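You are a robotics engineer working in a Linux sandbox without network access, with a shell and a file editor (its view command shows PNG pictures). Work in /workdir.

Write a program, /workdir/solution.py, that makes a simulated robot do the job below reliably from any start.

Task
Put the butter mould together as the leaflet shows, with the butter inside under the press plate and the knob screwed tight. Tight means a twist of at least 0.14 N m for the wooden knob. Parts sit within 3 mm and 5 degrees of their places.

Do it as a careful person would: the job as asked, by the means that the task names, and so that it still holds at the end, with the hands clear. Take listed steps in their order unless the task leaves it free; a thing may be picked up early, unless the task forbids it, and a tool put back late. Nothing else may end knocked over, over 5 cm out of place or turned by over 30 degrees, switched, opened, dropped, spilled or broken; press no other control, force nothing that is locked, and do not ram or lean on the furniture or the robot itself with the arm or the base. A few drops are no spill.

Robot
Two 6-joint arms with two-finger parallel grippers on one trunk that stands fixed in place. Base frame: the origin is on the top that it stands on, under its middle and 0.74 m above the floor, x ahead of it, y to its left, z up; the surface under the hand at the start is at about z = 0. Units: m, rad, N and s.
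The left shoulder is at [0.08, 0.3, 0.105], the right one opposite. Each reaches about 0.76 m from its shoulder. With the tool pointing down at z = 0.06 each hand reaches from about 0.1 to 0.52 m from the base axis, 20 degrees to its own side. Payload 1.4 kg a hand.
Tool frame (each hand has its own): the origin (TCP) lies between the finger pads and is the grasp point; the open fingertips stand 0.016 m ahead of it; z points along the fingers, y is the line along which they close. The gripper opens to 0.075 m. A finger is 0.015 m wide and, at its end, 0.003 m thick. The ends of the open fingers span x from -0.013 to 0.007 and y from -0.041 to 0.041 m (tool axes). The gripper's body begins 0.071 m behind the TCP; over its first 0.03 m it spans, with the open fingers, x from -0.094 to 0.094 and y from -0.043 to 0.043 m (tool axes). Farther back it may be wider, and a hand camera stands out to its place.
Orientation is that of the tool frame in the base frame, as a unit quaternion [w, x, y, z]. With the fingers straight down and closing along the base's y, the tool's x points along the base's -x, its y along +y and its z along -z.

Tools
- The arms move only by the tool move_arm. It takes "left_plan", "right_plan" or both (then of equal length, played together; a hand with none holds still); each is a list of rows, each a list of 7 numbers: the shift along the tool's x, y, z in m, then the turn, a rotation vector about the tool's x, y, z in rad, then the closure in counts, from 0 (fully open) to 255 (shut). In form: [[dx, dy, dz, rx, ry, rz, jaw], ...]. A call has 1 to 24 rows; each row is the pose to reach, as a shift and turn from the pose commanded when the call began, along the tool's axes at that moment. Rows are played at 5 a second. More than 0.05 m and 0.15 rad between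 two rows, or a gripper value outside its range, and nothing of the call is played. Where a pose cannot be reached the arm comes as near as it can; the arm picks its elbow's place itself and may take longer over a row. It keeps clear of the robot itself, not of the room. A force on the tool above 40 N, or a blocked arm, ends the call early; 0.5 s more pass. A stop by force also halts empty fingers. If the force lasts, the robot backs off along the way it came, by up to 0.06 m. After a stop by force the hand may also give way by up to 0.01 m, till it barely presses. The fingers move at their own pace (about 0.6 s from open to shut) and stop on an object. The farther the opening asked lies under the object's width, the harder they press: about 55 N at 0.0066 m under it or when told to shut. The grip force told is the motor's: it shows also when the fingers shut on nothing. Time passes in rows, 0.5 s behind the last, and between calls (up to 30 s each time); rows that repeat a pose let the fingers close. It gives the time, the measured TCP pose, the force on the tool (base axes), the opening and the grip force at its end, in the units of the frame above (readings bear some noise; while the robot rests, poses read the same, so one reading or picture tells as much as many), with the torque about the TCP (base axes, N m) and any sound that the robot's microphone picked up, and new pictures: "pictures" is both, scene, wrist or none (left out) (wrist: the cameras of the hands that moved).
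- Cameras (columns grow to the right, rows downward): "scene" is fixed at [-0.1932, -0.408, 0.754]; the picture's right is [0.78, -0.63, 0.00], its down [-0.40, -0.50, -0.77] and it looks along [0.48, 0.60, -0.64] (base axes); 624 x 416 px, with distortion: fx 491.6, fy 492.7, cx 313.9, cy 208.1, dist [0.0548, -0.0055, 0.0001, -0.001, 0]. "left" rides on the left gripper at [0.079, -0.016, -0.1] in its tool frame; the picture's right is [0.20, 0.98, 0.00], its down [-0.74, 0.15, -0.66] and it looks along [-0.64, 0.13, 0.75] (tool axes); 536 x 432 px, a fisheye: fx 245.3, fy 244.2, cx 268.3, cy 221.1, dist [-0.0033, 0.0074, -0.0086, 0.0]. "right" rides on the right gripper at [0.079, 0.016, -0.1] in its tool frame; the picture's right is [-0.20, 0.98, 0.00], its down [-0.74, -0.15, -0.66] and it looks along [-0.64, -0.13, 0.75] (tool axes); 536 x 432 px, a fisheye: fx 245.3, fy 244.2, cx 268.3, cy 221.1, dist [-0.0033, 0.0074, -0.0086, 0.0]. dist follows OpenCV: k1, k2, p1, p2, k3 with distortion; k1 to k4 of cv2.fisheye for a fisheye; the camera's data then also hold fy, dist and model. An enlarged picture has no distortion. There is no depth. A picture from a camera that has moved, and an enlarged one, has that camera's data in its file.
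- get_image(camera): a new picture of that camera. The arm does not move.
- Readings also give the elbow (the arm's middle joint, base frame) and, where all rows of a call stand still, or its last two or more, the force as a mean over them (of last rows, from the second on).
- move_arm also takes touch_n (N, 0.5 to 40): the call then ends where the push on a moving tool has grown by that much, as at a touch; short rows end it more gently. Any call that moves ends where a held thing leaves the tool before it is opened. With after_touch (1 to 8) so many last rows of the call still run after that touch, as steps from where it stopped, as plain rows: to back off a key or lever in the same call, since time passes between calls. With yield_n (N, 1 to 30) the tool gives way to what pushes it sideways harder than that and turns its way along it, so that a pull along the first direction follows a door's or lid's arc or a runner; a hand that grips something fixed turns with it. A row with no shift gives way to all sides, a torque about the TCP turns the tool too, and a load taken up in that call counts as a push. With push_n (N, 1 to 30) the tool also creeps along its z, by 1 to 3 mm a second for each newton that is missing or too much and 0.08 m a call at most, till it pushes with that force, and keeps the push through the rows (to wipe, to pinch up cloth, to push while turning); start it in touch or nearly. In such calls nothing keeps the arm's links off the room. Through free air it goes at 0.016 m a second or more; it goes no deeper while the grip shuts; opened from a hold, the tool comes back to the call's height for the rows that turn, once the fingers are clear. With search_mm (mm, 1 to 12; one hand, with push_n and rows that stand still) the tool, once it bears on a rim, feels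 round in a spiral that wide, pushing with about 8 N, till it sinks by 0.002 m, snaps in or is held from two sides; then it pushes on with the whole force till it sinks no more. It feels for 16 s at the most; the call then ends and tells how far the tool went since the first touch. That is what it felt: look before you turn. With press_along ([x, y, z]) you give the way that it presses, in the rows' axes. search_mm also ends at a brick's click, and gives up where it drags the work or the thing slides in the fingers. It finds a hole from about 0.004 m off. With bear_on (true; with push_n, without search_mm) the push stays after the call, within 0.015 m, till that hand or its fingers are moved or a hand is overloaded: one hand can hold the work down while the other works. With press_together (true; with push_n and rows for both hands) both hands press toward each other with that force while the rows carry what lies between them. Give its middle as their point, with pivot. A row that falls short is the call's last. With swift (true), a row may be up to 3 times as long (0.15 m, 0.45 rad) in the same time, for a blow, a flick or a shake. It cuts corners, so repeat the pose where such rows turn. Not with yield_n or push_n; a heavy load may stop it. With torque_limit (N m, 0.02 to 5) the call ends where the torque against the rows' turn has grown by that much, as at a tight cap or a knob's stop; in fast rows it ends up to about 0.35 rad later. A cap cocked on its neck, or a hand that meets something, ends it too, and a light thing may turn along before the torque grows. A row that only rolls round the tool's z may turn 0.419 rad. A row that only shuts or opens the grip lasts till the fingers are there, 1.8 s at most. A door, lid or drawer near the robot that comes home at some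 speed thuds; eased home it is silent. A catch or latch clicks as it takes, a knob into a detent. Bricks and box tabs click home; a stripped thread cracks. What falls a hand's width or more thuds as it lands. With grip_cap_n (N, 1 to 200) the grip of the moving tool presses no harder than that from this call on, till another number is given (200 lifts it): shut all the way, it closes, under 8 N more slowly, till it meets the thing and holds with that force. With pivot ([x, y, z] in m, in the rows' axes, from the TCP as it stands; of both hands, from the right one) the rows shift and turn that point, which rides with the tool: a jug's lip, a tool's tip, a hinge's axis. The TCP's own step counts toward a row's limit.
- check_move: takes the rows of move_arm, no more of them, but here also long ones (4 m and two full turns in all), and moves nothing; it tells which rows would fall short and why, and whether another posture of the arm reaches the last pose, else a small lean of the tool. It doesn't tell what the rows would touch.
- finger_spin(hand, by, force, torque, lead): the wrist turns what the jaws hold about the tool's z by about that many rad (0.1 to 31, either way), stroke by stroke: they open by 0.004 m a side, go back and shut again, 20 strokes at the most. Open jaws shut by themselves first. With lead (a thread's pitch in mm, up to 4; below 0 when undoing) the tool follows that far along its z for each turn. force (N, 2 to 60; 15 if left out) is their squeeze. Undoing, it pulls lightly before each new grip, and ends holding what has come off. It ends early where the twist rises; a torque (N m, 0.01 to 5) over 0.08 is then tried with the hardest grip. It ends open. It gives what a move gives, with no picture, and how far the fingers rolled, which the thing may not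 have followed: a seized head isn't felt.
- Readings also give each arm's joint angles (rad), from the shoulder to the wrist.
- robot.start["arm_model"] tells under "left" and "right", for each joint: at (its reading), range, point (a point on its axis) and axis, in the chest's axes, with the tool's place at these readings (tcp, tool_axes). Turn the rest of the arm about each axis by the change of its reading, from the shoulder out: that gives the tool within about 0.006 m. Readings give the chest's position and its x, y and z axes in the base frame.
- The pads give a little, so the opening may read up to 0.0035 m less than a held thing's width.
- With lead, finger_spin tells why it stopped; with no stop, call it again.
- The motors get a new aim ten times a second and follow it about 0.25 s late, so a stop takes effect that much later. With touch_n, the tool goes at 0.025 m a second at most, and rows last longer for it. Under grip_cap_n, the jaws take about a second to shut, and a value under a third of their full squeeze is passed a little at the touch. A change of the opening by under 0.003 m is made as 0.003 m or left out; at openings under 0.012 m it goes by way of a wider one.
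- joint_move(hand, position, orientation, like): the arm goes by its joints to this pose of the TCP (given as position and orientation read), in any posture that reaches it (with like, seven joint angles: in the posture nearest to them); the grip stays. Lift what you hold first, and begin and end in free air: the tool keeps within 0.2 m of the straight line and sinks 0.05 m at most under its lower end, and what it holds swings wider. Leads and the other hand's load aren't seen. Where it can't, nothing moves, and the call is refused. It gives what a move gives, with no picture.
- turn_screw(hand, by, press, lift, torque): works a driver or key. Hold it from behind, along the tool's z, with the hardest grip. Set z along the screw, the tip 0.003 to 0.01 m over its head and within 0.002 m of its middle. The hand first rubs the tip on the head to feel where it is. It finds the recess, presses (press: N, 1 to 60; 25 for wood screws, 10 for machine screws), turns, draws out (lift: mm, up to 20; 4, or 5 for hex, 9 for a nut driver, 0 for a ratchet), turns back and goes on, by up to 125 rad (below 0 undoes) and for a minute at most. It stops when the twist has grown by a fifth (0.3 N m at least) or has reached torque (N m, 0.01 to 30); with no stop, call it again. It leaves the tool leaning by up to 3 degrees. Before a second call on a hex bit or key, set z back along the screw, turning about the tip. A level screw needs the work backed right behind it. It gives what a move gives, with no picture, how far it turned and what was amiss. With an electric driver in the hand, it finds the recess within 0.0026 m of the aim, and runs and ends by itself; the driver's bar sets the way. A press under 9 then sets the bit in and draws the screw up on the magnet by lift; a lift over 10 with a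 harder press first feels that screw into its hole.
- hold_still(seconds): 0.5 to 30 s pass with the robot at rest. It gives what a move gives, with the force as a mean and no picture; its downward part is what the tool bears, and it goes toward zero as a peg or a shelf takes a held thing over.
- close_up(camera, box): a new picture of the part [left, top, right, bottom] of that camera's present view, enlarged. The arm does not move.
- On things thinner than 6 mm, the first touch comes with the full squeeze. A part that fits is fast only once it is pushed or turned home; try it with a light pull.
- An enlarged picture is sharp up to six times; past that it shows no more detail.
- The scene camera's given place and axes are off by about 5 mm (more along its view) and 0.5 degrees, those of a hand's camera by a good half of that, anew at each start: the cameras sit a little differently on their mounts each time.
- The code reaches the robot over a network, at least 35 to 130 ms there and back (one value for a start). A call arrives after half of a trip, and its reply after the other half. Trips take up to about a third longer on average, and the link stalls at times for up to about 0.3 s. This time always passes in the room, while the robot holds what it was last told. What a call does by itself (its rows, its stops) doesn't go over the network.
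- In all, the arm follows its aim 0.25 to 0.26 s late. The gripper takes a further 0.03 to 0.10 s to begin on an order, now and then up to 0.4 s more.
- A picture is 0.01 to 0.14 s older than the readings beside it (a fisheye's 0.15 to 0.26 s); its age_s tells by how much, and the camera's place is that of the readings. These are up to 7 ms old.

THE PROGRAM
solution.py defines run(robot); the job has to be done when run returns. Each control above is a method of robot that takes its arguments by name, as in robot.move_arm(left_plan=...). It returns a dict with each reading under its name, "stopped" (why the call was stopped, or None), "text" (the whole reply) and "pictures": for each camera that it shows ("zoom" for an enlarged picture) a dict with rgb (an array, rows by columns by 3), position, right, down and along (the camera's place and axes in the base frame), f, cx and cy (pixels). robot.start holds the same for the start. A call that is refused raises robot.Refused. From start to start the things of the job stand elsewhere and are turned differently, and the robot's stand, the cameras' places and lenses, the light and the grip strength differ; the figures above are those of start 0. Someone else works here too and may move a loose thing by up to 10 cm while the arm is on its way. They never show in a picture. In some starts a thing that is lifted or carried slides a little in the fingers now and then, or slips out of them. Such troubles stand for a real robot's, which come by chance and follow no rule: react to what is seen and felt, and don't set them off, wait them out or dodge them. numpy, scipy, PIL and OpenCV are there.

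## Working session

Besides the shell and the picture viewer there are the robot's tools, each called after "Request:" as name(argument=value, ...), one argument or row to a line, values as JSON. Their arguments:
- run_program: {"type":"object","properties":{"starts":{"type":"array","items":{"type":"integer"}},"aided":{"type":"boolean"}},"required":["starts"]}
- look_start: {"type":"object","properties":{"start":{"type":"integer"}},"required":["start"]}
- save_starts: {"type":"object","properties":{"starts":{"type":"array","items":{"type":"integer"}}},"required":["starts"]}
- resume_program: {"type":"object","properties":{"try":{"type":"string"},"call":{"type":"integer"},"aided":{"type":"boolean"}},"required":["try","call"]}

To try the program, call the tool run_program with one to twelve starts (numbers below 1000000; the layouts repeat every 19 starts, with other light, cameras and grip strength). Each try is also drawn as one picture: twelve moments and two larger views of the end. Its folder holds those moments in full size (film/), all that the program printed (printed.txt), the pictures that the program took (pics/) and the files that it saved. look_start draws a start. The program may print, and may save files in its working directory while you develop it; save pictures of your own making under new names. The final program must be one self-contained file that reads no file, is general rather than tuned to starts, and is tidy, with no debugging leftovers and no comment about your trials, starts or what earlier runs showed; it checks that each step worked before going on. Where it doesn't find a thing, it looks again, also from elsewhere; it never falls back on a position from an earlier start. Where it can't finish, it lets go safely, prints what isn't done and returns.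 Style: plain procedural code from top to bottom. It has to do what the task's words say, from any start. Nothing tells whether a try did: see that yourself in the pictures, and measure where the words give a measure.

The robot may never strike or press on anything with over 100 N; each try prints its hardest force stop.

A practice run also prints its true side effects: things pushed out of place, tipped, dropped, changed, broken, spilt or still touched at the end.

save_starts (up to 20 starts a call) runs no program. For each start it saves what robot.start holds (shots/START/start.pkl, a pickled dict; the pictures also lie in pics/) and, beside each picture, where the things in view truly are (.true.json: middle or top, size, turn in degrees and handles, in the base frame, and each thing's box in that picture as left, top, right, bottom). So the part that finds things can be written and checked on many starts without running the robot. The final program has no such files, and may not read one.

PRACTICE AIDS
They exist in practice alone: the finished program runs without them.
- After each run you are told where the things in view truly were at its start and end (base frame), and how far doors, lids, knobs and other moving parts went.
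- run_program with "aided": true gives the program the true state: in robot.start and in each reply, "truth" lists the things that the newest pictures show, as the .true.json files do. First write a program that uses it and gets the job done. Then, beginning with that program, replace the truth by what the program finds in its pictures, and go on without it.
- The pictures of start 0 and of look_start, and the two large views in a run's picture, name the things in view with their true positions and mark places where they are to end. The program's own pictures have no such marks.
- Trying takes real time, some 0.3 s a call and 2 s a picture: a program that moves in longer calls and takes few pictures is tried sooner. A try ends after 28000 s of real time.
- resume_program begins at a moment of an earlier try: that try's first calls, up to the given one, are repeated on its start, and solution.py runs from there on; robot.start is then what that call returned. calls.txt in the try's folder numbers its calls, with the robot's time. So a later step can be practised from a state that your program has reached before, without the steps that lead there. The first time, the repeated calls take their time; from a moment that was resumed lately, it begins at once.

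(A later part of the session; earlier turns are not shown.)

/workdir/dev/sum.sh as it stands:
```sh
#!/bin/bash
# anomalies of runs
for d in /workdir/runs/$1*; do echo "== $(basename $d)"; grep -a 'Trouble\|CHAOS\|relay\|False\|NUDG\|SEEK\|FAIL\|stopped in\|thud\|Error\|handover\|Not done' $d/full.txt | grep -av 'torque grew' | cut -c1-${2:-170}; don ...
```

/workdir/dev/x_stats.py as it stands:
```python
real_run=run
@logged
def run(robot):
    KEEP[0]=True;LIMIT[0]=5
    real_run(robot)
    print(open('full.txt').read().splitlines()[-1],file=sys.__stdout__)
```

```bash
cd /workdir; cat src/g_task.py
```

```text
# ---------------------------------------------------------------- picking up

def in_plane(T):
    """The share of a small step in the tool frame that a part can make between the fingers."""
    return from_step(to_step(T) * (1, 0, 1, 0, 1, 0))


def squeeze(world, arm, part, grasp):
    """Shuts the fingers on a part, on the butter only as far as it takes to carry it; tells whether they hold it."""
    if part.kind != 'butter':
        set_fingers(world, arm, 0, grip_cap_n=200)
        print('  width', arm.width, arm.force)  #dbg
        return abs(arm.width - grasp.width + 0.001) < 0.0035
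    for depth in (0.002, 0.0032, 0.0044, 0.0056):
        set_fingers(world, arm, grasp.width + 0.005)
        set_fingers(world, arm, grasp.width - depth)
        print('  width', arm.width, arm.force)  #dbg
        if arm.force > 2.3:
            return True
    return False


def take(world, arm, part, grasp):
    """Brings the open fingers round a part by sight, and shuts them on it."""
    arm.opening = grasp.opening
    hover, goal = grasp.skew @ grasp.hover, grasp.skew @ grasp.pose
    settle(world, arm, way_to(arm, part.pose @ hover))
    for attempt in range(3):
        view = close_view(world, arm, part)
        if not attempt:
            check_ends(world, view, part.on if part.on and part.on is not world.mould else part)
        if part.on:
            refit(world, view, part.on)
        if not refit(world, view, part):
            raise lose(part)
        if not part.checked and turned_otherwise(world, view, part):
            raise Trouble(f'the {part.kind} lies another way round')
        if np.linalg.norm((part.pose @ hover - hand_pose(arm))[:3, 3]) < 0.004:
            break
        settle(world, arm, part.pose @ hover, 0.008)
    way = sweep(part.pose @ grasp.skew, grasp)
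    feel(world, arm, way)
    if refit(world, close_view(world, arm, part), part):
        _, aside, ahead = (inv(hand_pose(arm)) @ part.pose @ goal)[:3, 3]
        print('  short', mmdeg(inv(hand_pose(arm)) @ part.pose @ goal), end='')  #dbg
        if abs(aside) > 0.0015 or ahead > 0.002:
            feel(world, arm, part.pose @ goal)
        print('  then', mmdeg(inv(hand_pose(arm)) @ part.pose @ goal), 'skew %.1f' % np.linalg.norm(to_step(grasp.skew)[3:]))  #dbg
        grip = in_plane(inv(hand_pose(arm)) @ part.pose @ grasp.pose) @ inv(grasp.pose)
        if squeeze(world, arm, part, grasp):
            arm.holds, arm.grasp, arm.grip = part, grasp, grip
            part.on = part.floor = None
            return
        set_fingers(world, arm, grasp.opening)
    feel(world, arm, way[::-1])
    raise lose(part)


def see_load(world, arm):
    """Measures how the part sits in the hand, where it may have slid; gives the view."""
    part = arm.holds
    view = look(world, arm)
    hand = hand_pose(arm)
    guess = hand @ in_plane(arm.grip @ arm.grasp.pose) @ inv(arm.grasp.pose)
    points = moved(guess, part.shape['point'])
    reach = moved(arm.grip, part.shape['point'])[:, 0]
    enlarge(world, view, points[reach > reach.max() - 0.02])
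    enlarge(world, view, points[reach > 0], 220)
    across = abs(arm.grip[1, :3]) > 0.7
    doubt = spread(np.where(across, 0.5, 3), np.where(across, 3, 0.3))
    keep('load', view, part.kind, guess, standing(world, part))  #dbg
    slides = [np.zeros(6)] + [spread((x, 0, z), (0, tilt, 0)) for x, z, tilt in
                              ((8, 0, 0), (-8, 0, 0), (0, 8, 0), (0, 0, 8), (0, 0, -8))]
    fits = [fit(view, part.shape, hand @ from_step(slide) @ inv(hand) @ guess, doubt, standing(world, part)) for slide in slides]
    found = fits[np.argmax([found['match'] + weakest(found) + 0.1 * (k == 0) for k, found in enumerate(fits)])]
    print('  load %.2f' % found['match'], '' if found is fits[0] else 'SLID(%.2f)' % fits[0]['match'], mmdeg(inv(hand) @ found['pose'] @ arm.grasp.pose), end='')  #dbg
    relocate(world, part, found['pose'])
    return view


def unclench(world, arm):
    """Opens fingers that a broken-off step has left shut on something that is not to be carried."""
    if not arm.holds and arm.force > 1.2:
        set_fingers(world, arm, min(OPEN, arm.width + 0.01))


def let_go(world, arm, room=0.014):
    """Opens the fingers by this much and draws them off the part."""
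    arm.holds = None
    set_fingers(world, arm, min(OPEN, arm.width + room))
    away = (hand_pose(arm) @ inv(arm.grasp.pose))[:3, :3] @ (arm.grasp.hover - arm.grasp.pose)[:3, 3]
    feel(world, arm, [lifted(arm, shift(*share * away) @ hand_pose(arm), 0) for share in np.linspace(0.15, 1.1, 7)])


def hand_over(world, plan):
    """Holds the part out, and lets the other hand take it from the top."""
    giver, part = plan.arm, plan.arm.holds
    follow(world, giver, way_to(giver, plan.meeting @ inv(giver.grip)))
    see_load(world, giver)
    settle(world, giver, plan.meeting @ inv(giver.grip), 0.008)
    take(world, partner(world, giver), part, plan.second)
    let_go(world, giver, 0.02)
    rest(world, giver)


# ---------------------------------------------------------------- putting down

def see_work(world, arm, place):
    """Measures the held part and the mould in one view; gives the part's pose against its place."""
    view = see_load(world, arm)
    if not refit(world, view, world.mould):
        raise lose(world.mould)
    off = inv(world.mould.pose @ place) @ arm.holds.pose
    print(' off', mmdeg(off), true_height(world, arm.holds, place))  #dbg
    keep('work', view, arm.holds.kind, world.mould.shape, world.mould.pose, place, arm.holds.pose, world.robot.truth)  #dbg
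    snap(view, [(arm.holds.shape, arm.holds.pose), (world.mould.shape, world.mould.pose)], 'work_' + arm.holds.kind)  #dbg
    return off


def line_up(world, arm, place, start):
    """Brings the held part to the start of its way in, by sight."""
    corners = arm.holds.shape['corners']
    for _ in range(3):
        goal = within_reach(world, arm, place, start)[0]
        settle(world, arm, world.mould.pose @ place @ goal @ inv(arm.grip), 0.005)
        if abs(moved(see_work(world, arm, place), corners) - moved(goal, corners)).max() < 0.004:
            return


def ease(world, arm, place, poses):
    """Takes the held part through poses against its place."""
    feel(world, arm, world.mould.pose @ place @ within_reach(world, arm, place, poses) @ inv(arm.grip))


def proud(part, off):
    """How high (mm) the highest corner of a part stands over its place."""
    corners = part.shape['corners']
    return (moved(off, corners) - corners)[:, 2].max() / MM


def sinking(top, bottom):
    """The poses, row by row, of a part that is lowered in its guides with a slight shake."""
    rows = np.arange(1, 19)
    return flat(0.7 * MM * np.sin(rows * np.pi / 2), MM * np.sin(rows * np.pi / 3), np.interp(rows, (0, 15), (top, bottom)), 0)


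def insert(world, arm, place):
    """Feels the held part into its place, and lets go of it."""
    part = arm.holds
    _, found_way, bottom, _ = HEIGHTS[part.kind]
    way = entry(part, arm.grasp.pose)
    over = within_reach(world, arm, place, shift(z=0.005) @ way[0])[0]
    follow(world, arm, way_to(arm, world.mould.pose @ place @ over @ inv(arm.grip)))
    see_work(world, arm, place)
    for aside in (0, 0, 1, -1, 1.5, -1.5):
        line_up(world, arm, place, way[0])
        ease(world, arm, place, shift(y=aside * MM) @ way)
        off = see_work(world, arm, place)
        print('TRIAL', part.kind, proud(part, off) < found_way, '%.1f' % proud(part, off), mmdeg(off), true_height(world, part, place))  #dbg
        if proud(part, off) < found_way:
            if way[-1, 2, 3] > (bottom + 1) * MM:
                ease(world, arm, place, sinking(way[-1, 2, 3], bottom * MM))
            let_go(world, arm, 0.006 if part.kind == 'clamp' else 0.01)
            part.pose, part.on = shift(z=0.008 * (part.kind == 'knob')) @ world.mould.pose @ place, world.mould
            return
        follow(world, arm, lifted(arm, hand_pose(arm), max(way[0, 2, 3] + 0.002 - off[2, 3], 0)), 0.005)
    raise Trouble(f'the {part.kind} does not go into its place')


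def set_down(world, arm):
    """Stands the held part on a free spot, or lays it there if it is not held for that."""
    part, grasp = arm.holds, arm.grasp
    rest(world, partner(world, arm))
    held_side_up = max(QUARTER_TURNS, key=lambda R: R[2] @ (grasp.hover - grasp.pose)[:, 3])
    for lying in (np.eye(4), levelled(part, held_side_up, 0)):
        spots, onward = free_spots(world, part, lying)
        index = cheapest(effort(world, spots, [grasp])[HANDS.index(arm.hand), 0] + onward,
                         lambda k: has_room(world, part, spots[k], grasp, grasp.opening))
        if index:
            spot = spots[index]
            follow(world, arm, way_to(arm, shift(z=0.02) @ spot @ inv(arm.grip)))
            see_load(world, arm)
            settle(world, arm, shift(z=0.012) @ spot @ inv(arm.grip), 0.005)
            feel(world, arm, straight(shift(z=0.012), shift(z=-0.004), 9) @ spot @ inv(arm.grip))
            let_go(world, arm)
            part.pose, part.floor, part.checked = righted(part, levelled(part, spot, 0)), 0.0, False
            print('\nSET DOWN', part.kind, spot[:3, 3] * 1e3, true_near(world, part, spot))  #dbg
            return
    raise Trouble(f'there is no room to set the {part.kind} down')


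def lower_till_touch(world, arm):
    """Lowers the held part till it bears on what lies under it."""
    height = moved(arm.holds.pose, arm.holds.shape['corners'])[:, 2].min()
    way = straight(hand_pose(arm), shift(z=-height) @ hand_pose(arm), 20)
    play(world, arm, paced(arm, readings_at(arm, way), 0.005), touch_n=10)


def bring(world, part):
    """Takes a part to one of its places, or else into the hand that is to stand it up elsewhere."""
    plan = plan_move(world, part, [0]) or plan_move(world, part, [0.2, -0.2]) or plan_move(world, part, [0.4, -0.4])
    if not plan:
        part.lost = True
        raise Trouble(f'neither hand can get at the {part.kind}')
    arm = plan.arm
    print('pick', part.kind, arm.hand, 'pitch %.1f' % np.arccos(-.9999 * (part.pose @ plan.grasp.pose)[2, 2]), 'width', plan.grasp.width, 'handover' if plan.second else 'relay' if plan.place is None else '')  #dbg
    rest(world, partner(world, arm))
    take(world, arm, part, plan.grasp)
    follow(world, arm, lifted(arm, hand_pose(arm), 0.02), 0.005)
    if plan.second:
        hand_over(world, plan)
    if plan.place is not None:
        insert(world, arm, plan.place)


def inspect(world, arm, part, place):
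    """Measures a part that lies at its place; gives its pose against that place."""
    view = close_view(world, arm, part)
    enlarge(world, view, part.pose[:3, 3], 250)
    part.on, part.floor = world.mould, None
    if not refit(world, view, world.mould):
        raise lose(world.mould)
    loose = part.kind in ('side', 'knob')
    doubt = spread((2, 1.5, 3), (1, 2, 0.7)) if loose else spread((0.1, 1, 3), (0.3, 0.3, 0.7))
    guess = part.pose if loose else shift(z=(part.pose - world.mould.pose @ place)[2, 3]) @ world.mould.pose @ place
    found = fit(view, part.shape, guess, doubt, standing(world, part))
    off = inv(world.mould.pose @ place) @ found['pose']
    print('\nINSPECT', part.kind, '%.2f' % found['match'], found['count'], '%.1f' % proud(part, off), mmdeg(off), true_height(world, part, place))  #dbg
    keep('insp', view, part.kind, world.mould.shape, world.mould.pose, place, part.pose, world.robot.truth)  #dbg
    snap(view, [(part.shape, found['pose']), (world.mould.shape, world.mould.pose)], 'insp_' + part.kind)  #dbg
    if found['match'] < SEEN:
        raise lose(part)
    part.pose = found['pose']
    if part.kind == 'side' and turned_otherwise(world, view, part):
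        raise Trouble('the side stands the wrong way round')
    return off


# ---------------------------------------------------------------- screwing the knob on

PITCH = 0.00125
TWIST = 0.3  # N m: well over what counts as tight, and well under what turns the mould on the table
STEP = 0.13


def longest_stroke(world, knob):
    """The arm, and the hand's poses against the knob, that turn it clockwise by the most at a time."""
    best = (0, None, None)
    grasps = [grasp for grasp in usual_grasps(knob) if grasp.pose[1, 1] > 0.999]
    for arm, grasp in itertools.product(world.arms, grasps):
        poses = turn(2, -np.arange(0, 4 * np.pi, STEP)) @ grasp.pose
        room = slack(arm, flat(*knob.pose[:2, 3], world.mould.pose[2, 3] + 0.102, 0) @ poses)
        for fine, rows in itertools.groupby(range(len(poses)), (room > 0.05).item):
            rows = list(rows)[:25]
            worth = fine * len(rows) * (1 - 0.5 * np.arccos(-grasp.pose[2, 2]))
            if worth > best[0]:
                best = (worth, arm, poses[rows])
    if best[0] < 4:
        raise Trouble('neither hand can turn the knob')
    return best[1:]


def screw(world, knob, place):
    """Turns the knob down its stud, stroke by stroke, till it is tight."""
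    arm, stroke = longest_stroke(world, knob)
    print('stroke', arm.hand, len(stroke), np.arccos(-stroke[0, 2, 2]))  #dbg
    rest(world, partner(world, arm))
    arm.opening = 0.05
    at, stops = len(stroke) // 2, 0
    settle(world, arm, way_to(arm, lifted(arm, flat(*knob.pose[:3, 3], 0) @ stroke[at], 0.04)))
    height = inspect(world, arm, knob, place)[2, 3]
    seat = flat(*knob.pose[:2, 3], (world.mould.pose @ place)[2, 3], 0)
    follow(world, arm, shift(z=height) @ seat @ stroke[at], 0.008)
    for _ in range(round(110 / (STEP * len(stroke)))):
        poses = shift(z=height) @ seat @ stroke
        follow(world, arm, poses[at::-1])
        set_fingers(world, arm, 0, grip_cap_n=35)
        if abs(arm.width - 0.031) > 0.005:
            set_fingers(world, arm, 0.05)
            break
        if stops:
            poses = np.vstack([between(arm, a, b, 0.045) for a, b in zip(poses[:6], poses[1:])])
        reply = play(world, arm, forward(arm, readings_at(arm, shift(z=-0.002) @ poses[1:])), torque_limit=TWIST)
        at = np.argmin(abs(joints_at(arm, seat @ stroke)[:, 5] - arm.joints[5]))
        set_fingers(world, arm, 0.05)
        height = max(0, height - at * STEP / (2 * np.pi) * PITCH)
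        stops = stops + 1 if 'torque' in (reply['stopped'] or '') else 0
        print('  turned', at, stops, '%.1f' % (height / MM), reply[arm.hand + '_ft_torque'])  #dbg
        if stops == 2:
            break
    follow(world, arm, [lifted(arm, hand_pose(arm), rise) for rise in (0.015, 0.03, 0.04)], 0.006)
    knob.pose = shift(z=height) @ seat
    if proud(knob, inspect(world, arm, knob, place)) > 3 or stops < 2:
        raise Trouble('the knob is not tight')


# ---------------------------------------------------------------- the job

def accept(world, part):
    """If a part lies at one of its places, checks it from near, and makes it a piece of the mould if it is home."""
    places, corners = turns_of(world, part.kind), part.shape['corners']
    gaps = np.linalg.norm(moved(world.mould.pose @ places, corners) - moved(part.pose, corners), axis=-1).max(1)
    if gaps.min() > 0.015 or part.kind == 'clamp' and not part.on:
        return False
    place = places[gaps.argmin()]
    arm = min(world.arms, key=lambda arm: np.linalg.norm((hand_pose(arm) - part.pose)[:3, 3]))
    if np.linalg.norm((hand_pose(arm) - part.pose)[:2, 3]) > 0.03 or not part.on:
        grasps = usual_grasps(part)
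        costs = effort(world, world.mould.pose @ place, [SimpleNamespace(pose=g.pose, hover=g.pose) for g in grasps])
        a, g, _ = np.unravel_index(costs.argmin(), costs.shape)
        arm = world.arms[a]
        rest(world, partner(world, arm))
        follow(world, arm, way_to(arm, lifted(arm, part.pose @ grasps[g].pose, CARRY + 0.01, hand_points(arm.width))))
    off = inspect(world, arm, part, place)
    if proud(part, off) > HEIGHTS[part.kind][3] or np.hypot(*off[:2, 3]) > 0.012:
        return False
    if part.kind == 'knob':
        screw(world, part, place)
    if part.kind == 'plate':
        world.places['knob'] = [shift(*(place @ off)[:2, 3]) @ PLACES['knob'][0]]
    world.things = [thing for thing in world.things if thing is not part]
    world.places[part.kind] = [T for T in world.places[part.kind] if np.linalg.norm((T - place)[:3, 3]) > 0.01]
    world.mould.shape = combined([(world.mould.shape, np.eye(4)), (part.shape, place @ shift(*off[:2, 3]))])
    return True


def next_step(world, kind):
    """Does the next thing that it takes to get a part of this kind into the mould."""
    part = next(thing for thing in world.things if thing.kind == kind)
    holders = [arm for arm in world.arms if arm.holds]
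    for arm in world.arms:
        unclench(world, arm)
    if world.mould.lost:
        seek(world, world.mould)
    elif holders:
        set_down(world, holders[0])
    elif part.lost:
        seek(world, part)
    elif not accept(world, part):
        bring(world, part)


def went_well(step, world, *arguments):
    """Carries out a step; tells whether it went through."""
    try:
        step(world, *arguments)
    except (Trouble, world.robot.Refused, np.linalg.LinAlgError) as trouble:
        print(f'Trouble: {trouble}.')
        world.troubles += 1
        checkpoint(world, 'trouble%d' % world.robot.n, quiet=True) if hasattr(world.robot, 'n') else 0  #dbg
        return False
    return True


def assemble(world):
    """Puts the parts in, in the leaflet's order; gives up on a part after too many tries."""
    for kind in PLACES:
        for left in range(len(world.places[kind]), 0, -1):
            world.troubles = 0
            checkpoint(world, kind + str(left), quiet=True)  #dbg
            for step in itertools.count():
                if len(world.places[kind]) < left:
                    break
                if world.troubles > LIMIT[0]: raise Trouble('limit')  #dbg
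                if world.troubles > 10 or step > 30:
                    raise Trouble(f'the {kind} could not be put in')
                went_well(next_step, world, kind)


def stand_down(world):
    """Leaves both hands empty and out of the way."""
    for arm in world.arms:
        for step in (set_down, set_down, lower_till_touch, let_go):
            if arm.holds:
                went_well(step, world, arm)
        went_well(unclench, world, arm)
        went_well(rest, world, arm)


def make_world(robot):
    return SimpleNamespace(robot=robot, arms=[make_arm(robot.start, hand) for hand in HANDS], things=[],
                           places=dict(PLACES), troubles=0)


def run(robot):
    robot = Counted(robot)  #dbg
    world = make_world(robot)
    if went_well(survey, world) or went_well(survey, world):
        take_stock(world)
        went_well(assemble, world)
    stand_down(world)
    undone = [f'{kind} ({len(places)})' for kind, places in world.places.items() if places]
    print('Not done: ' + ', '.join(undone) if undone else 'The mould is together and the knob is tight.')
```

```bash
cd /workdir; python3 build.py dev/x_stats.py && python3 dev/lint.py solution.py; cat build.py
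```

```text
dups ['x', 'run']
unused ['time', 'copy', 'restore', 'begin']
shadow keep {'rest'}
shadow logged {'run'}
long [1357, 1444, 1539, 1567, 1650, 1697, 1719, 1895, 1920, 1933, 1945, 1948, 1951]
import sys,glob,re
final='--final' in sys.argv
extra=[a for a in sys.argv[1:] if a.endswith('.py')]
src=''.join(open(f).read() for f in sorted(glob.glob('/workdir/src/[a-y]_*.py')))
if final:
    src=''.join(l for l in src.splitlines(True) if not l.rstrip().endswith('#dbg'))
else:
    src+=open('/workdir/src/z_debug.py').read()
for f in extra: src+='\n\n'+open(f).read()
open('/workdir/dev/sol.py' if '--lib' in sys.argv else '/workdir/solution.py','w').write(src)
```

Request:
run_program(
  starts=[31,32,33,34,35,36,37],
  aided=true,
)

```text
start 31: the program ran to its end; ended at 2254 s after 783 calls; force stops 0; side effects: none; picture: runs/040_start31/film.png
truly, at the start (base frame, m): mould base middle [0.302, 0.15, 0.011], turned -17.0 degrees; mould side middle [0.209, 0.387, 0.045], turned 116.0 degrees; mould end middle [0.448, 0.383, 0.04], turned -124.0 degrees; mould clamp middle [0.238, -0.182, 0.02], turned -126.0 degrees; mould side middle [0.263, 0.413, 0.045], turned 116.0 degrees; mould end middle [0.415, 0.334, 0.04], turned -124.0 degrees; mould clamp middle [0.352, -0.345, 0.02], turned 33.0 degrees; butter block middle [0.437, -0.082, 0.029], turned -63.0 degrees; press plate middle [0.472, -0.365, 0.016], turned -133.0 degrees; wooden knob middle [0.296, -0.047, 0.019], turned -130.0 degrees; side holder middle [0.236, 0.4, 0.012], turned -64.0 degrees; butter dish middle [0.437, -0.082, 0.005], turned -63.0 degrees; end holder middle [0.431, 0.359, 0.012], turned -124.0 degrees
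truly, at the end (base frame, m): mould base middle [0.302, 0.15, 0.011], turned -17.0 degrees; mould side middle [0.275, 0.132, 0.057], turned -103.0 degrees; mould end middle [0.325, 0.188, 0.102], turned 76.0 degrees; mould clamp middle [0.328, 0.207, 0.082], turned -104.0 degrees; mould side middle [0.344, 0.114, 0.057], turned 77.0 degrees; mould end middle [0.294, 0.058, 0.03], turned 75.0 degrees; mould clamp middle [0.29, 0.04, 0.082], turned 76.0 degrees; butter block middle [0.318, 0.157, 0.047], turned -100.0 degrees; press plate middle [0.472, -0.365, 0.016], turned -133.0 degrees; wooden knob middle [0.296, -0.047, 0.019], turned -130.0 degrees; side holder middle [0.236, 0.4, 0.012], turned -64.0 degrees; end holder middle [0.433, 0.361, 0.012], turned -124.0 degrees
Not done: butter (1), plate (1), knob (1)

start 32: the program ran to its end; ended at 765 s after 407 calls; force stops 0; side effects: none; picture: runs/040_start32/film.png
truly, at the start (base frame, m): mould base middle [0.197, 0.01, 0.011], turned -96.0 degrees; mould side middle [0.264, 0.329, 0.045], turned 86.0 degrees; mould end middle [0.439, 0.272, 0.04], turned -81.0 degrees; mould clamp middle [0.245, -0.244, 0.02], turned 116.0 degrees; mould side middle [0.324, 0.325, 0.045], turned 86.0 degrees; mould end middle [0.449, 0.213, 0.04], turned -81.0 degrees; mould clamp middle [0.394, 0.006, 0.02], turned 78.0 degrees; butter block middle [0.432, -0.218, 0.029], turned -83.0 degrees; press plate middle [0.369, -0.408, 0.016], turned -125.0 degrees; wooden knob middle [0.523, -0.343, 0.019], turned 69.0 degrees; end holder middle [0.444, 0.243, 0.012], turned -81.0 degrees; butter dish middle [0.432, -0.218, 0.005], turned -83.0 degrees; side holder middle [0.294, 0.327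, 0.012], turned -94.0 degrees; scrubbing brush middle [0.71, 0.473, 0.042], turned -96.0 degrees; leaflet middle [0.659, 0.009, 0.133], turned -88.0 degrees
truly, at the end (base frame, m): mould base middle [0.197, 0.01, 0.011], turned -96.0 degrees; mould side middle [0.232, 0.006, 0.047], turned 83.0 degrees; mould end middle [0.19, -0.056, 0.052], turned -97.0 degrees; mould clamp middle [0.187, -0.074, 0.072], turned 83.0 degrees; mould side middle [0.162, 0.014, 0.047], turned -97.0 degrees; mould end middle [0.205, 0.076, 0.052], turned -97.0 degrees; mould clamp middle [0.207, 0.095, 0.072], turned 83.0 degrees; press plate middle [0.197, 0.011, 0.088], turned -97.0 degrees; wooden knob middle [0.197, 0.011, 0.111], turned -82.0 degrees; side holder middle [0.294, 0.327, 0.012], turned -94.0 degrees; end holder middle [0.444, 0.243, 0.012], turned -81.0 degrees; butter dish middle [0.432, -0.218, 0.005], turned -83.0 degrees
The mould is together and the knob is tight.

start 33: the program ran to its end; ended at 1473 s after 627 calls; force stops 0; side effects: bm butter broken; picture: runs/040_start33/film.png
truly, at the start (base frame, m): mould base middle [0.236, 0.087, 0.011], turned -176.0 degrees; mould side middle [0.223, 0.303, 0.045], turned 121.0 degrees; mould end middle [0.441, 0.257, 0.04], turned -79.0 degrees; mould clamp middle [0.485, 0.053, 0.02], turned -170.0 degrees; mould side middle [0.274, 0.333, 0.045], turned 121.0 degrees; mould end middle [0.453, 0.198, 0.04], turned -79.0 degrees; mould clamp middle [0.181, -0.14, 0.02], turned -82.0 degrees; butter block middle [0.47, -0.11, 0.029], turned -90.0 degrees; press plate middle [0.376, -0.323, 0.016], turned -40.0 degrees; wooden knob middle [0.622, -0.159, 0.019], turned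 -86.0 degrees; end holder middle [0.447, 0.228, 0.012], turned -79.0 degrees; side holder middle [0.248, 0.318, 0.012], turned -59.0 degrees; butter dish middle [0.47, -0.11, 0.005], turned -90.0 degrees; leaflet middle [0.664, 0.13, 0.133], turned -84.0 degrees; scrubbing brush middle [0.71, 0.573, 0.042], turned -96.0 degrees
truly, at the end (base frame, m): mould base middle [0.236, 0.087, 0.011], turned -176.0 degrees; mould side middle [0.239, 0.052, 0.047], turned 4.0 degrees; mould end middle [0.302, 0.092, 0.052], turned -176.0 degrees; mould clamp middle [0.151, 0.081, 0.072], turned -176.0 degrees; mould side middle [0.234, 0.122, 0.047], turned -176.0 degrees; mould end middle [0.17, 0.083, 0.052], turned -176.0 degrees; mould clamp middle [0.322, 0.093, 0.072], turned 4.0 degrees; butter block middle [0.481, -0.112, 0.029], turned -88.0 degrees; press plate middle [0.376, -0.323, 0.016], turned -40.0 degrees; wooden knob middle [0.622, -0.159, 0.019], turned -86.0 degrees; side holder middle [0.248, 0.318, 0.012], turned -59.0 degrees; end holder middle [0.447, 0.228, 0.012], turned -79.0 degrees
Not done: butter (1), plate (1), knob (1)

start 34: the program ran to its end; ended at 756 s after 401 calls; force stops 0; side effects: none; picture: runs/040_start34/film.png
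truly, at the start (base frame, m): mould base middle [0.255, 0.279, 0.011], turned -18.0 degrees; mould side middle [0.302, 0.549, 0.045], turned 97.0 degrees; mould end middle [0.471, 0.397, 0.04], turned -55.0 degrees; mould clamp middle [0.347, 0.122, 0.02], turned 70.0 degrees; mould side middle [0.362, 0.557, 0.045], turned 97.0 degrees; mould end middle [0.505, 0.348, 0.04], turned -55.0 degrees; mould clamp middle [0.335, 0.047, 0.02], turned -112.0 degrees; butter block middle [0.474, 0.012, 0.029], turned -93.0 degrees; press plate middle [0.436, -0.186, 0.016], turned 77.0 degrees; wooden knob middle [0.241, -0.126, 0.019], turned 15.0 degrees; end holder middle [0.488, 0.372, 0.012], turned -55.0 degrees; leaflet middle [0.674, 0.249, 0.133], turned -89.0 degrees; side holder middle [0.332, 0.553, 0.012], turned -83.0 degrees; butter dish middle [0.474, 0.012, 0.005], turned -93.0 degrees
truly, at the end (base frame, m): mould base middle [0.255, 0.279, 0.011], turned -18.0 degrees; mould side middle [0.265, 0.312, 0.047], turned 162.0 degrees; mould end middle [0.191, 0.3, 0.052], turned -18.0 degrees; mould clamp middle [0.336, 0.253, 0.072], turned 162.0 degrees; mould side middle [0.244, 0.245, 0.047], turned -18.0 degrees; mould end middle [0.318, 0.259, 0.052], turned -17.0 degrees; mould clamp middle [0.173, 0.305, 0.072], turned -18.0 degrees; butter block middle [0.253, 0.28, 0.047], turned -17.0 degrees; press plate middle [0.254, 0.279, 0.088], turned -18.0 degrees; wooden knob middle [0.254, 0.279, 0.111], turned -162.0 degrees; side holder middle [0.332, 0.553, 0.012], turned -83.0 degrees; end holder middle [0.488, 0.373, 0.012], turned -55.0 degrees
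The mould is together and the knob is tight.

start 35: the program ran to its end; ended at 738 s after 390 calls; force stops 0; side effects: none; picture: runs/040_start35/film.png
truly, at the start (base frame, m): mould base middle [0.247, -0.079, 0.011], turned -178.0 degrees; mould side middle [0.193, 0.179, 0.045], turned 79.0 degrees; mould end middle [0.386, 0.151, 0.04], turned -81.0 degrees; mould clamp middle [0.296, -0.544, 0.02], turned -43.0 degrees; mould side middle [0.251, 0.168, 0.045], turned 79.0 degrees; mould end middle [0.396, 0.092, 0.04], turned -81.0 degrees; mould clamp middle [0.193, -0.224, 0.02], turned 3.0 degrees; butter block middle [0.396, -0.386, 0.029], turned -79.0 degrees; press plate middle [0.175, -0.451, 0.016], turned 102.0 degrees; wooden knob middle [0.424, -0.201, 0.019], turned 40.0 degrees; butter dish middle [0.396, -0.386, 0.005], turned -79.0 degrees; end holder middle [0.391, 0.122, 0.012], turned -81.0 degrees; side holder middle [0.222, 0.174, 0.012], turned -101.0 degrees; scrubbing brush middle [0.71, 0.373, 0.042], turned -96.0 degrees; leaflet middle [0.645, -0.061, 0.133], turned -92.0 degrees
truly, at the end (base frame, m): mould base middle [0.247, -0.079, 0.011], turned -178.0 degrees; mould side middle [0.248, -0.114, 0.047], turned 2.0 degrees; mould end middle [0.314, -0.076, 0.052], turned -178.0 degrees; mould clamp middle [0.162, -0.083, 0.072], turned 2.0 degrees; mould side middle [0.246, -0.044, 0.047], turned -178.0 degrees; mould end middle [0.18, -0.082, 0.052], turned -178.0 degrees; mould clamp middle [0.333, -0.076, 0.072], turned 2.0 degrees; butter block middle [0.245, -0.08, 0.047], turned 2.0 degrees; press plate middle [0.247, -0.079, 0.088], turned -178.0 degrees; wooden knob middle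 [0.247, -0.079, 0.111], turned -75.0 degrees; butter dish middle [0.396, -0.386, 0.005], turned -79.0 degrees; side holder middle [0.222, 0.174, 0.012], turned -101.0 degrees; end holder middle [0.391, 0.122, 0.012], turned -81.0 degrees
The mould is together and the knob is tight.

start 36: the program ran to its end; ended at 887 s after 441 calls; force stops 0; side effects: none; picture: runs/040_start36/film.png
truly, at the start (base frame, m): mould base middle [0.3, 0.012, 0.011], turned -156.0 degrees; mould side middle [0.231, 0.3, 0.045], turned 114.0 degrees; mould end middle [0.452, 0.262, 0.04], turned -84.0 degrees; mould clamp middle [0.193, -0.159, 0.02], turned -81.0 degrees; mould side middle [0.286, 0.324, 0.045], turned 114.0 degrees; mould end middle [0.458, 0.202, 0.04], turned -84.0 degrees; mould clamp middle [0.191, -0.422, 0.02], turned 88.0 degrees; butter block middle [0.458, -0.221, 0.029], turned -90.0 degrees; press plate middle [0.477, -0.381, 0.016], turned -20.0 degrees; wooden knob middle [0.291, -0.146, 0.019], turned 57.0 degrees; end holder middle [0.455, 0.232, 0.012], turned -84.0 degrees; butter dish middle [0.458, -0.221, 0.005], turned -90.0 degrees; side holder middle [0.259, 0.312, 0.012], turned -66.0 degrees; leaflet middle [0.667, -0.058, 0.133], turned -94.0 degrees; scrubbing brush middle [0.71, 0.473, 0.042], turned -96.0 degrees
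truly, at the end (base frame, m): mould base middle [0.3, 0.012, 0.011], turned -156.0 degrees; mould side middle [0.314, -0.019, 0.047], turned 24.0 degrees; mould end middle [0.36, 0.04, 0.052], turned -155.0 degrees; mould clamp middle [0.222, -0.023, 0.072], turned 25.0 degrees; mould side middle [0.285, 0.044, 0.047], turned -155.0 degrees; mould end middle [0.239, -0.015, 0.052], turned -156.0 degrees; mould clamp middle [0.191, -0.422, 0.02], turned 88.0 degrees; butter block middle [0.458, -0.221, 0.029], turned -90.0 degrees; press plate middle [0.477, -0.381, 0.016], turned -20.0 degrees; wooden knob middle [0.291, -0.146, 0.019], turned 57.0 degrees; side holder middle [0.259, 0.312, 0.012], turned -66.0 degrees; end holder middle [0.455, 0.232, 0.012], turned -84.0 degrees; butter dish middle [0.458, -0.221, 0.005], turned -90.0 degrees
Not done: clamp (1), butter (1), plate (1), knob (1)

start 37: the program ran to its end; ended at 2285 s after 791 calls; force stops 0; side effects: none; picture: runs/040_start37/film.png
truly, at the start (base frame, m): mould base middle [0.221, 0.122, 0.011], turned 178.0 degrees; mould side middle [0.222, 0.458, 0.045], turned 83.0 degrees; mould end middle [0.443, 0.473, 0.04], turned -94.0 degrees; mould clamp middle [0.231, -0.015, 0.02], turned -89.0 degrees; mould side middle [0.282, 0.451, 0.045], turned 83.0 degrees; mould end middle [0.44, 0.413, 0.04], turned -94.0 degrees; mould clamp middle [0.515, -0.086, 0.02], turned -176.0 degrees; butter block middle [0.426, -0.033, 0.029], turned -86.0 degrees; press plate middle [0.267, -0.14, 0.016], turned -128.0 degrees; wooden knob middle [0.57, -0.161, 0.019], turned -100.0 degrees; side holder middle [0.252, 0.455, 0.012], turned -97.0 degrees; butter dish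 middle [0.426, -0.033, 0.005], turned -86.0 degrees; end holder middle [0.441, 0.443, 0.012], turned -94.0 degrees
truly, at the end (base frame, m): mould base middle [0.221, 0.122, 0.011], turned 178.0 degrees; mould side middle [0.185, 0.212, 0.027], turned -132.0 degrees; mould end middle [0.178, 0.1, 0.052], turned -131.0 degrees; mould clamp middle [0.166, 0.276, 0.007], turned -134.0 degrees; mould side middle [0.253, 0.126, 0.079], turned 47.0 degrees; mould end middle [0.298, 0.208, 0.033], turned -79.0 degrees; mould clamp middle [0.115, 0.195, 0.026], turned -157.0 degrees; butter block middle [0.237, 0.109, 0.047], turned -71.0 degrees; press plate middle [0.267, -0.14, 0.016], turned -128.0 degrees; wooden knob middle [0.57, -0.161, 0.019], turned -100.0 degrees; side holder middle [0.252, 0.455, 0.012], turned -97.0 degrees; end holder middle [0.441, 0.443, 0.012], turned -94.0 degrees
Not done: butter (1), plate (1), knob (1)
```

```bash
cd /workdir; dev/sum.sh 040 200
```

```text
== 040_start31
 mould 0.13 0.09Trouble: the base is not where it was.
SEEK base 3 0.15 (0.21) [198.6 185.4  -0.2] [ 0. -0.  1.] ('err', array([-102.1,   34.5,   34.8]), 'tilt', 0, 'vs 2')
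SEEK base 3 0.13 (0.23) [239.9 141.4   1.5] [ 0. -0.  1.] ('err', array([-63.8,  -9.9,  36.5]), 'tilt', 0, 'vs 3')
SEEK base 16 0.25 (0.26) [301.2 148.9   1.9] [ 0. -0.  1.] ('err', array([-0.9, -0.8, 36.9]), 'tilt', 0, 'vs 0')
SEEK base 3 0.18 (0.24) [298.5 153.8  12.7] [ 0. -0.  1.] ('err', array([-3.9,  6. , 47.6]), 'tilt', 0, 'vs 3')
SEEK base 16 0.23 (0.41) [310.1 125.    9.7] [-0.  0.  1.] ('err', array([  8.8, -24.8,  44.7]), 'tilt', 0, 'vs 1')
SEEK base 3 0.18 (0.36) [310.5 123.3   8.8] [-0.  0.  1.] ('err', array([  8.8, -26.5,  43.8]), 'tilt', 0, 'vs 0')
Trouble: the base is nowhere to be seen.
SEEK base 3 0.23 (0.45) [309.8 124.5   9.8] [-0.  0.  1.] ('err', array([  8.6, -25.6,  44.8]), 'tilt', 0, 'vs 1')
SEEK base 3 0.19 (0.41) [308.9 125.    9.6] [-0.  0.  1.] ('err', array([  8.6, -25.1,  44.6]), 'tilt', 0, 'vs 2')
SEEK base 16 0.25 (0.26) [303.2 152.2  -0.9] [-0.  0.  1.] ('err', array([ 1.4,  2.7, 34.1]), 'tilt', 0, 'vs 1')
SEEK base 3 0.12 (0.23) [320.8 148.4   7.3] [-0.1  0.1  1. ] ('err', array([15.9,  2.4, 42.1]), 'tilt', 0, 'vs 6')
SEEK base 16 0.27 (0.41) [310.1 123.7   8.4] [ 0. -0.  1.] ('err', array([  8.3, -25.9,  43.4]), 'tilt', 0, 'vs 1')
SEEK base 3 0.22 (0.43) [311.9 123.4   9.6] [-0.  0.  1.] ('err', array([  8.7, -26.4,  44.6]), 'tilt', 0, 'vs 2')
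Trouble: the base is nowhere to be seen.
SEEK base 3 0.26 (0.48) [309.3 123.7   9.6] [ 0. -0.  1.] ('err', array([  7.6, -26.1,  44.6]), 'tilt', 0, 'vs 0')
SEEK base 3 0.25 (0.44) [313.5 122.3   7.4] [0. 0. 1.] ('err', array([  9.7, -26.9,  42.3]), 'tilt', 0, 'vs 3')
SEEK base 16 0.26 (0.27) [302.9 152.7   0. ] [ 0. -0.  1.] ('err', array([ 1. ,  3.3, 35. ]), 'tilt', 0, 'vs 1')
SEEK base 3 0.18 (0.23) [299.6 153.1   8.6] [ 0. -0.  1.] ('err', array([-3.3,  5.1, 43.5]), 'tilt', 0, 'vs 3')
SEEK base 16 0.27 (0.28) [302.5 152.2  -0.6] [ 0. -0.  1.] ('err', array([ 0.9,  3.6, 34.4]), 'tilt', 0, 'vs 2')
SEEK base 3 0.19 (0.22) [302.6 153.1   0.8] [-0.  0.  1.] ('err', array([ 1.4,  2. , 35.7]), 'tilt', 0, 'vs 2')
Trouble: the base is nowhere to be seen.
SEEK base 3 0.21 (0.25) [306.  152.1   6.4] [0.1 0.  1. ] ('err', array([ 7.2,  2.5, 41.3]), 'tilt', 0, 'vs 4')
SEEK base 3 0.16 (0.20) [302.7 155.2   8.7] [0.1 0.  1. ] ('err', array([ 3.2,  4.9, 43.6]), 'tilt', 0, 'vs 3')
SEEK base 16 0.25 (0.27) [303.4 152.2  -0.2] [-0. -0.  1.] ('err', array([ 1.9,  3.1, 34.8]), 'tilt', 0, 'vs 1')
SEEK base 3 0.17 (0.21) [306.  151.9   6.1] [ 0. -0.  1.] ('err', array([ 2.9,  2.9, 41. ]), 'tilt', 0, 'vs 2')
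SEEK base 16 0.27 (0.28) [302.4 152.2  -0.3] [-0. -0.  1.] ('err', array([ 0.9,  3.3, 34.7]), 'tilt', 0, 'vs 2')
SEEK base 3 0.14 (0.22) [301.7 152.5   8. ] [ 0.1 -0.   1. ] ('err', array([-4.5,  5.3, 42.7]), 'tilt', 0, 'vs 6')
Trouble: the base is nowhere to be seen.
SEEK base 3 0.24 (0.26) [299.1 154.8  10.3] [-0. -0.  1.] ('err', array([-1.8,  6. , 45.3]), 'tilt', 0, 'vs 2')
SEEK base 3 0.20 (0.22) [299.9 152.7   8.7] [ 0.  -0.1  1. ] ('err', array([-3. ,  5.7, 43.6]), 'tilt', 0, 'vs 4')
SEEK base 16 0.25 (0.26) [302.1 151.4  -0.6] [-0. -0.  1.] ('err', array([ 0.4,  2.2, 34.4]), 'tilt', 0, 'vs 1')
SEEK base 3 0.18 (0.22) [298.9 157.1  11.3] [0.  0.1 1. ] ('err', array([-1.2,  9.5, 46.2]), 'tilt', 0, 'vs 4')
SEEK base 16 0.27 (0.42) [310.2 123.5   8.8] [ 0. -0.  1.] ('err', array([  8.3, -26.1,  43.8]), 'tilt', 0, 'vs 1')
SEEK base 3 0.26 (0.42) [310.5 124.1   9.2] [0. 0. 1.] ('err', array([  8.5, -25.3,  44.2]), 'tilt', 0, 'vs 1')
Trouble: the base is nowhere to be seen.
Trouble: limit.
Not done: butter (1), plate (1), knob (1)
== 040_start32
Trouble: the knob is not where it was.
SEEK knob 3 0.51 (0.49) [ 441.2 -379.6   -0.3] [-0. -0.  1.] ('err', array([-1.1, -1.3, -0.3]), 'tilt', 0, 'vs 1')
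SEEK knob 3 0.70 (0.69) [ 440.6 -378.9    1.5] [-0.  0.  1.] ('err', array([-1.4, -0.7,  1.5]), 'tilt', 0, 'vs 0')
== 040_start33
   [call 225 move_arm: stopped in row 6 (right hand): the held thing left the tool; the commanded pose is now the measured one | []]
Trouble: the butter slipped out of the fingers.
SEEK butter 3 0.58 (0.59) [ 467.4 -111.8    1.4] [0.  0.1 1. ] ('err', array([ 2.5,  0.9, -2.7]), 'tilt', 0, 'vs 5')
SEEK butter 3 0.31 (0.39) [ 463.6 -112.7    2.7] [-0.  -0.1  1. ] ('err', array([-0.1,  0.3, -1.5]), 'tilt', 0, 'vs 7')
SEEK butter 16 0.63 (0.68) [ 469.3 -113.5   52.4] [ 0.   0.1 -1. ] ('err', array([ 1. , -0.6, -1.5]), 'tilt', 0, 'vs 177')
SEEK butter 3 0.48 (0.49) [ 444.4 -112.6   28.5] [ 0.   1.  -0.1] ('err', array([ 2.4,  0.5, -2.6]), 'tilt', 0, 'vs 95')
Trouble: the butter is not where it was.
SEEK butter 3 0.48 (0.55) [ 473.8 -113.2   51.4] [ 0.  -0.1 -1. ] ('err', array([ 0.5,  0.7, -2.4]), 'tilt', 0, 'vs 172')
SEEK butter 3 0.37 (0.48) [ 474.6 -112.5   50.6] [ 0.  -0.1 -1. ] ('err', array([ 2.2,  0.8, -3.3]), 'tilt', 0, 'vs 174')
SEEK butter 16 0.64 (0.69) [ 472.2 -113.6   52.6] [-0. -0. -1.] ('err', array([ 0.9, -0.6, -1.4]), 'tilt', 0, 'vs 177')
SEEK butter 3 0.39 (0.49) [ 469.4 -112.3    1.3] [0.  0.1 1. ] ('err', array([ 1.9,  0.5, -2.9]), 'tilt', 0, 'vs 6')
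Trouble: the butter is not where it was.
SEEK butter 3 0.50 (0.58) [ 473.5 -110.7    0.1] [0.  0.1 1. ] ('err', array([ 2.1,  0.7, -4. ]), 'tilt', 0, 'vs 6')
SEEK butter 3 0.36 (0.51) [ 451.3 -110.3   27.3] [-0.1 -1.  -0.1] ('err', array([ 2.1,  3.2, -4.5]), 'tilt', 0, 'vs 96')
SEEK butter 16 0.64 (0.69) [ 449.7 -113.    29. ] [-0.   1.  -0.1] ('err', array([ 0.6, -0.7, -1.3]), 'tilt', 0, 'vs 93')
SEEK butter 3 0.39 (0.48) [ 473.2 -111.3    0.7] [-0.  -0.1  1. ] ('err', array([ 1.9,  0.4, -3.5]), 'tilt', 0, 'vs 6')
Trouble: the butter is not where it was.
SEEK butter 3 0.57 (0.64) [ 450.8 -112.1   28.3] [-0.  -1.  -0.1] ('err', array([ 1.7,  0.5, -3.2]), 'tilt', 0, 'vs 96')
SEEK butter 3 0.33 (0.43) [ 470.8 -110.     2.1] [-0.  -0.1  1. ] ('err', array([ 0.2,  1. , -2.2]), 'tilt', 0, 'vs 8')
SEEK butter 16 0.64 (0.69) [ 449.7 -113.3   28.8] [ 0.  -1.  -0.1] ('err', array([ 0.6, -0.8, -1.5]), 'tilt', 0, 'vs 93')
SEEK butter 3 0.36 (0.47) [ 450.8 -111.5   28.3] [ 0.   1.  -0.1] ('err', array([ 1.7,  0.9, -3.4]), 'tilt', 0, 'vs 96')
SEEK butter 16 0.65 (0.67) [ 451.4 -113.    27.9] [-0. -1. -0.] ('err', array([ 2.3, -0.6, -2.2]), 'tilt', 0, 'vs 93')
SEEK butter 3 0.40 (0.49) [ 450.9 -111.8   28.2] [-0.  -1.  -0.1] ('err', array([ 1.8,  0.8, -3.4]), 'tilt', 0, 'vs 96')
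Trouble: the butter is not where it was.
SEEK butter 3 0.41 (0.57) [ 472.9 -108.9    0.1] [0.  0.2 1. ] ('err', array([ 0.3,  2.2, -4.3]), 'tilt', 0, 'vs 10')
SEEK butter 3 0.46 (0.46) [ 479.6 -110.1    1.8] [0.  0.1 1. ] ('err', array([ 4.5,  1.2, -2.3]), 'tilt', 0, 'vs 4')
Trouble: the butter is not where it was.
Trouble: limit.
Not done: butter (1), plate (1), knob (1)
== 040_start34
pick plate right pitch 0.0 width 0.054 relay
== 040_start35
   [call 225 move_arm: stopped in row 1 (right hand): the held thing left the tool; the commanded pose is now the measured one | []]
== 040_start36
   [call 73 move_arm: stopped in row 6 (left hand): the held thing left the tool; the commanded pose is now the measured one | []]
Trouble: the side slipped out of the fingers.
SEEK side 3 0.69 (0.68) [288.8 284.7  30.7] [ 0.  1. -0.] ('err', array([ 0.5,  1.3, -0.5]), 'tilt', 90, 'vs 90')
SEEK side 3 0.60 (0.61) [288.6 285.4  31.3] [ 0.  1. -0.] ('err', array([0.3, 2. , 0.1]), 'tilt', 90, 'vs 90')
pick side left pitch 0.0 width 0.07 handover
Trouble: the clamp is not where it was.
SEEK clamp 3 0.34 (0.41) [ 188.3 -421.5    1.8] [-0. -0.  1.] ('err', array([-2.5,  1. ,  1.8]), 'tilt', 0, 'vs 2')
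SEEK clamp 3 0.45 (0.46) [ 189.1 -422.6    1.6] [-0. -0.  1.] ('err', array([-1.7, -0.2,  1.6]), 'tilt', 0, 'vs 1')
Trouble: the clamp is not where it was.
SEEK clamp 3 0.39 (0.46) [ 188.4 -422.5    1.1] [0. 0. 1.] ('err', array([-2.5, -0.1,  1.1]), 'tilt', 0, 'vs 1')
SEEK clamp 3 0.43 (0.46) [ 189.8 -420.8    0.6] [ 0. -0.  1.] ('err', array([-0.9,  1.2,  0.6]), 'tilt', 0, 'vs 1')
Trouble: the clamp is not where it was.
SEEK clamp 3 0.32 (0.35) [ 188.5 -422.7    0.8] [-0. -0.  1.] ('err', array([-2.1, -0.4,  0.8]), 'tilt', 0, 'vs 1')
SEEK clamp 3 0.44 (0.48) [ 190.1 -422.5   -0.3] [-0. -0.  1.] ('err', array([-1. , -0.5, -0.3]), 'tilt', 0, 'vs 0')
Trouble: the clamp is not where it was.
SEEK clamp 3 0.32 (0.35) [ 189.  -422.6    1.4] [-0. -0.  1.] ('err', array([-1.8, -0.3,  1.4]), 'tilt', 0, 'vs 1')
SEEK clamp 3 0.45 (0.46) [ 189.3 -421.7    1.3] [ 0. -0.  1.] ('err', array([-1.7,  0. ,  1.3]), 'tilt', 0, 'vs 1')
Trouble: the clamp is not where it was.
SEEK clamp 3 0.31 (0.37) [ 187.7 -421.9    0.9] [-0. -0.  1.] ('err', array([-2.4,  0.4,  0.9]), 'tilt', 0, 'vs 3')
SEEK clamp 3 0.42 (0.45) [ 189.1 -422.5    1.9] [-0. -0.  1.] ('err', array([-1.7, -0.1,  1.9]), 'tilt', 0, 'vs 1')
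Trouble: the clamp is not where it was.
Trouble: limit.
Not done: clamp (1), butter (1), plate (1), knob (1)
== 040_start37
 mould 0.17 0.12Trouble: the base is not where it was.
SEEK base 3 0.17 (0.18) [217.2 119.    6.5] [ 0. -0.  1.] ('err', array([-5.9, -1. , 41.4]), 'tilt', 0, 'vs 4')
   [call 263 move_arm: None | ['heard: thud']]
SEEK base 3 0.15 (0.16) [219.8 121.3   8.6] [ 0. -0.  1.] ('err', array([-2.9, -0.5, 43.6]), 'tilt', 0, 'vs 2')
SEEK base 16 0.20 (0.22) [217.4 118.6  -0.1] [-0. -0.  1.] ('err', array([-3.1, -2.9, 34.9]), 'tilt', 0, 'vs 1')
SEEK base 3 0.18 (0.19) [216.3 118.9   8.4] [-0.  0.  1.] ('err', array([-6.7, -3. , 43.3]), 'tilt', 0, 'vs 2')
SEEK base 16 0.22 (0.23) [217.3 116.6   3.3] [-0.  0.  1.] ('err', array([-3.4, -6.2, 38.3]), 'tilt', 0, 'vs 1')
SEEK base 3 0.13 (0.16) [198.2 120.4   1.8] [-0. -0.  1.] ('err', array([-21.2,  -0.6,  36.8]), 'tilt', 0, 'vs 2')
Trouble: the base is nowhere to be seen.
SEEK base 3 0.17 (0.18) [215.9 120.    8.4] [0. 0. 1.] ('err', array([-5.6, -2.9, 43.4]), 'tilt', 0, 'vs 1')
SEEK base 3 0.16 (0.17) [219.6 118.6   6.3] [0. 0. 1.] ('err', array([-1.7, -4.6, 41.2]), 'tilt', 0, 'vs 2')
SEEK base 16 0.20 (0.22) [217.6 118.3   0.2] [-0. -0.  1.] ('err', array([-3.1, -3.1, 35.2]), 'tilt', 0, 'vs 1')
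SEEK base 3 0.16 (0.17) [216.2 118.9   8.6] [0.1 0.  1. ] ('err', array([-7.4, -4.2, 43.5]), 'tilt', 0, 'vs 4')
SEEK base 16 0.19 (0.22) [217.  114.1   6.2] [-0.  0.  1.] ('err', array([-3.8, -9.8, 41.2]), 'tilt', 0, 'vs 2')
SEEK base 3 0.11 (0.17) [226.  118.5   7.1] [-0. -0.  1.] ('err', array([ 6.1, -2.2, 42. ]), 'tilt', 0, 'vs 2')
Trouble: the base is nowhere to be seen.
SEEK base 3 0.14 (0.14) [244.5 150.5   4.1] [0.  0.1 1. ] ('err', array([19.7, 27.1, 38.9]), 'tilt', 0, 'vs 5')
SEEK base 3 0.11 (0.18) [230.  162.    2.7] [0. 0. 1.] ('err', array([ 8.5, 39.5, 37.7]), 'tilt', 0, 'vs 1')
SEEK base 16 0.20 (0.22) [217.8 117.7   0.4] [-0. -0.  1.] ('err', array([-3. , -3.2, 35.4]), 'tilt', 0, 'vs 1')
SEEK base 3 0.14 (0.15) [179.6 101.    1. ] [-0.  0.  1.] ('err', array([-41.8, -22.4,  36. ]), 'tilt', 0, 'vs 2')
SEEK base 16 0.21 (0.22) [217.3 116.    2.1] [-0. -0.  1.] ('err', array([-3.1, -5.9, 37.1]), 'tilt', 0, 'vs 1')
SEEK base 3 0.08 (0.16) [219.3 119.3   2.7] [-0.1 -0.   1. ] ('err', array([ 1.5, -2.3, 37.5]), 'tilt', 0, 'vs 4')
Trouble: the base is nowhere to be seen.
SEEK base 3 0.17 (0.18) [218.9 119.    3.5] [-0.  0.  1.] ('err', array([-1.2, -3.6, 38.4]), 'tilt', 0, 'vs 1')
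SEEK base 3 0.13 (0.17) [220.4 120.    3.2] [-0.1  0.   1. ] ('err', array([ 2. , -2.7, 38.2]), 'tilt', 0, 'vs 3')
SEEK base 16 0.19 (0.21) [217.4 118.   -0.5] [-0. -0.  1.] ('err', array([-3.2, -2.9, 34.5]), 'tilt', 0, 'vs 1')
SEEK base 3 0.16 (0.18) [222.8 120.3   7.7] [-0.  0.  1.] ('err', array([ 3.3, -2.6, 42.7]), 'tilt', 0, 'vs 2')
SEEK base 16 0.21 (0.22) [218.3 117.6  -1.2] [ 0. -0.  1.] ('err', array([-2.8, -3.3, 33.8]), 'tilt', 0, 'vs 1')
SEEK base 3 0.13 (0.16) [193.5 120.4   1.2] [-0.  0.  1.] ('err', array([-27.2,  -3.5,  36.2]), 'tilt', 0, 'vs 2')
Trouble: the base is nowhere to be seen.
SEEK base 3 0.16 (0.19) [ 99. 123.   3.] [-0. -0.  1.] ('err', array([-121.1,    1.6,   38. ]), 'tilt', 0, 'vs 1')
SEEK base 3 0.12 (0.16) [186.4 120.4   4.1] [-0.  -0.1  1. ] ('err', array([-33.,   1.,  39.]), 'tilt', 0, 'vs 4')
SEEK base 16 0.20 (0.22) [217.5 118.6  -0.3] [ 0. -0.  1.] ('err', array([-3.7, -2.5, 34.7]), 'tilt', 0, 'vs 1')
SEEK base 3 0.16 (0.18) [217.7 119.3   1.7] [-0.  0.  1.] ('err', array([-2.8, -3.2, 36.7]), 'tilt', 0, 'vs 1')
SEEK base 16 0.20 (0.21) [216.7 116.6   8.4] [-0.   0.1  1. ] ('err', array([ -3.8, -10.2,  43.2]), 'tilt', 0, 'vs 6')
SEEK base 3 0.15 (0.17) [202.4 119.3   4. ] [-0. -0.  1.] ('err', array([-16.6,  -1. ,  38.9]), 'tilt', 0, 'vs 3')
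Trouble: the base is nowhere to be seen.
Trouble: limit.
Not done: butter (1), plate (1), knob (1)
```

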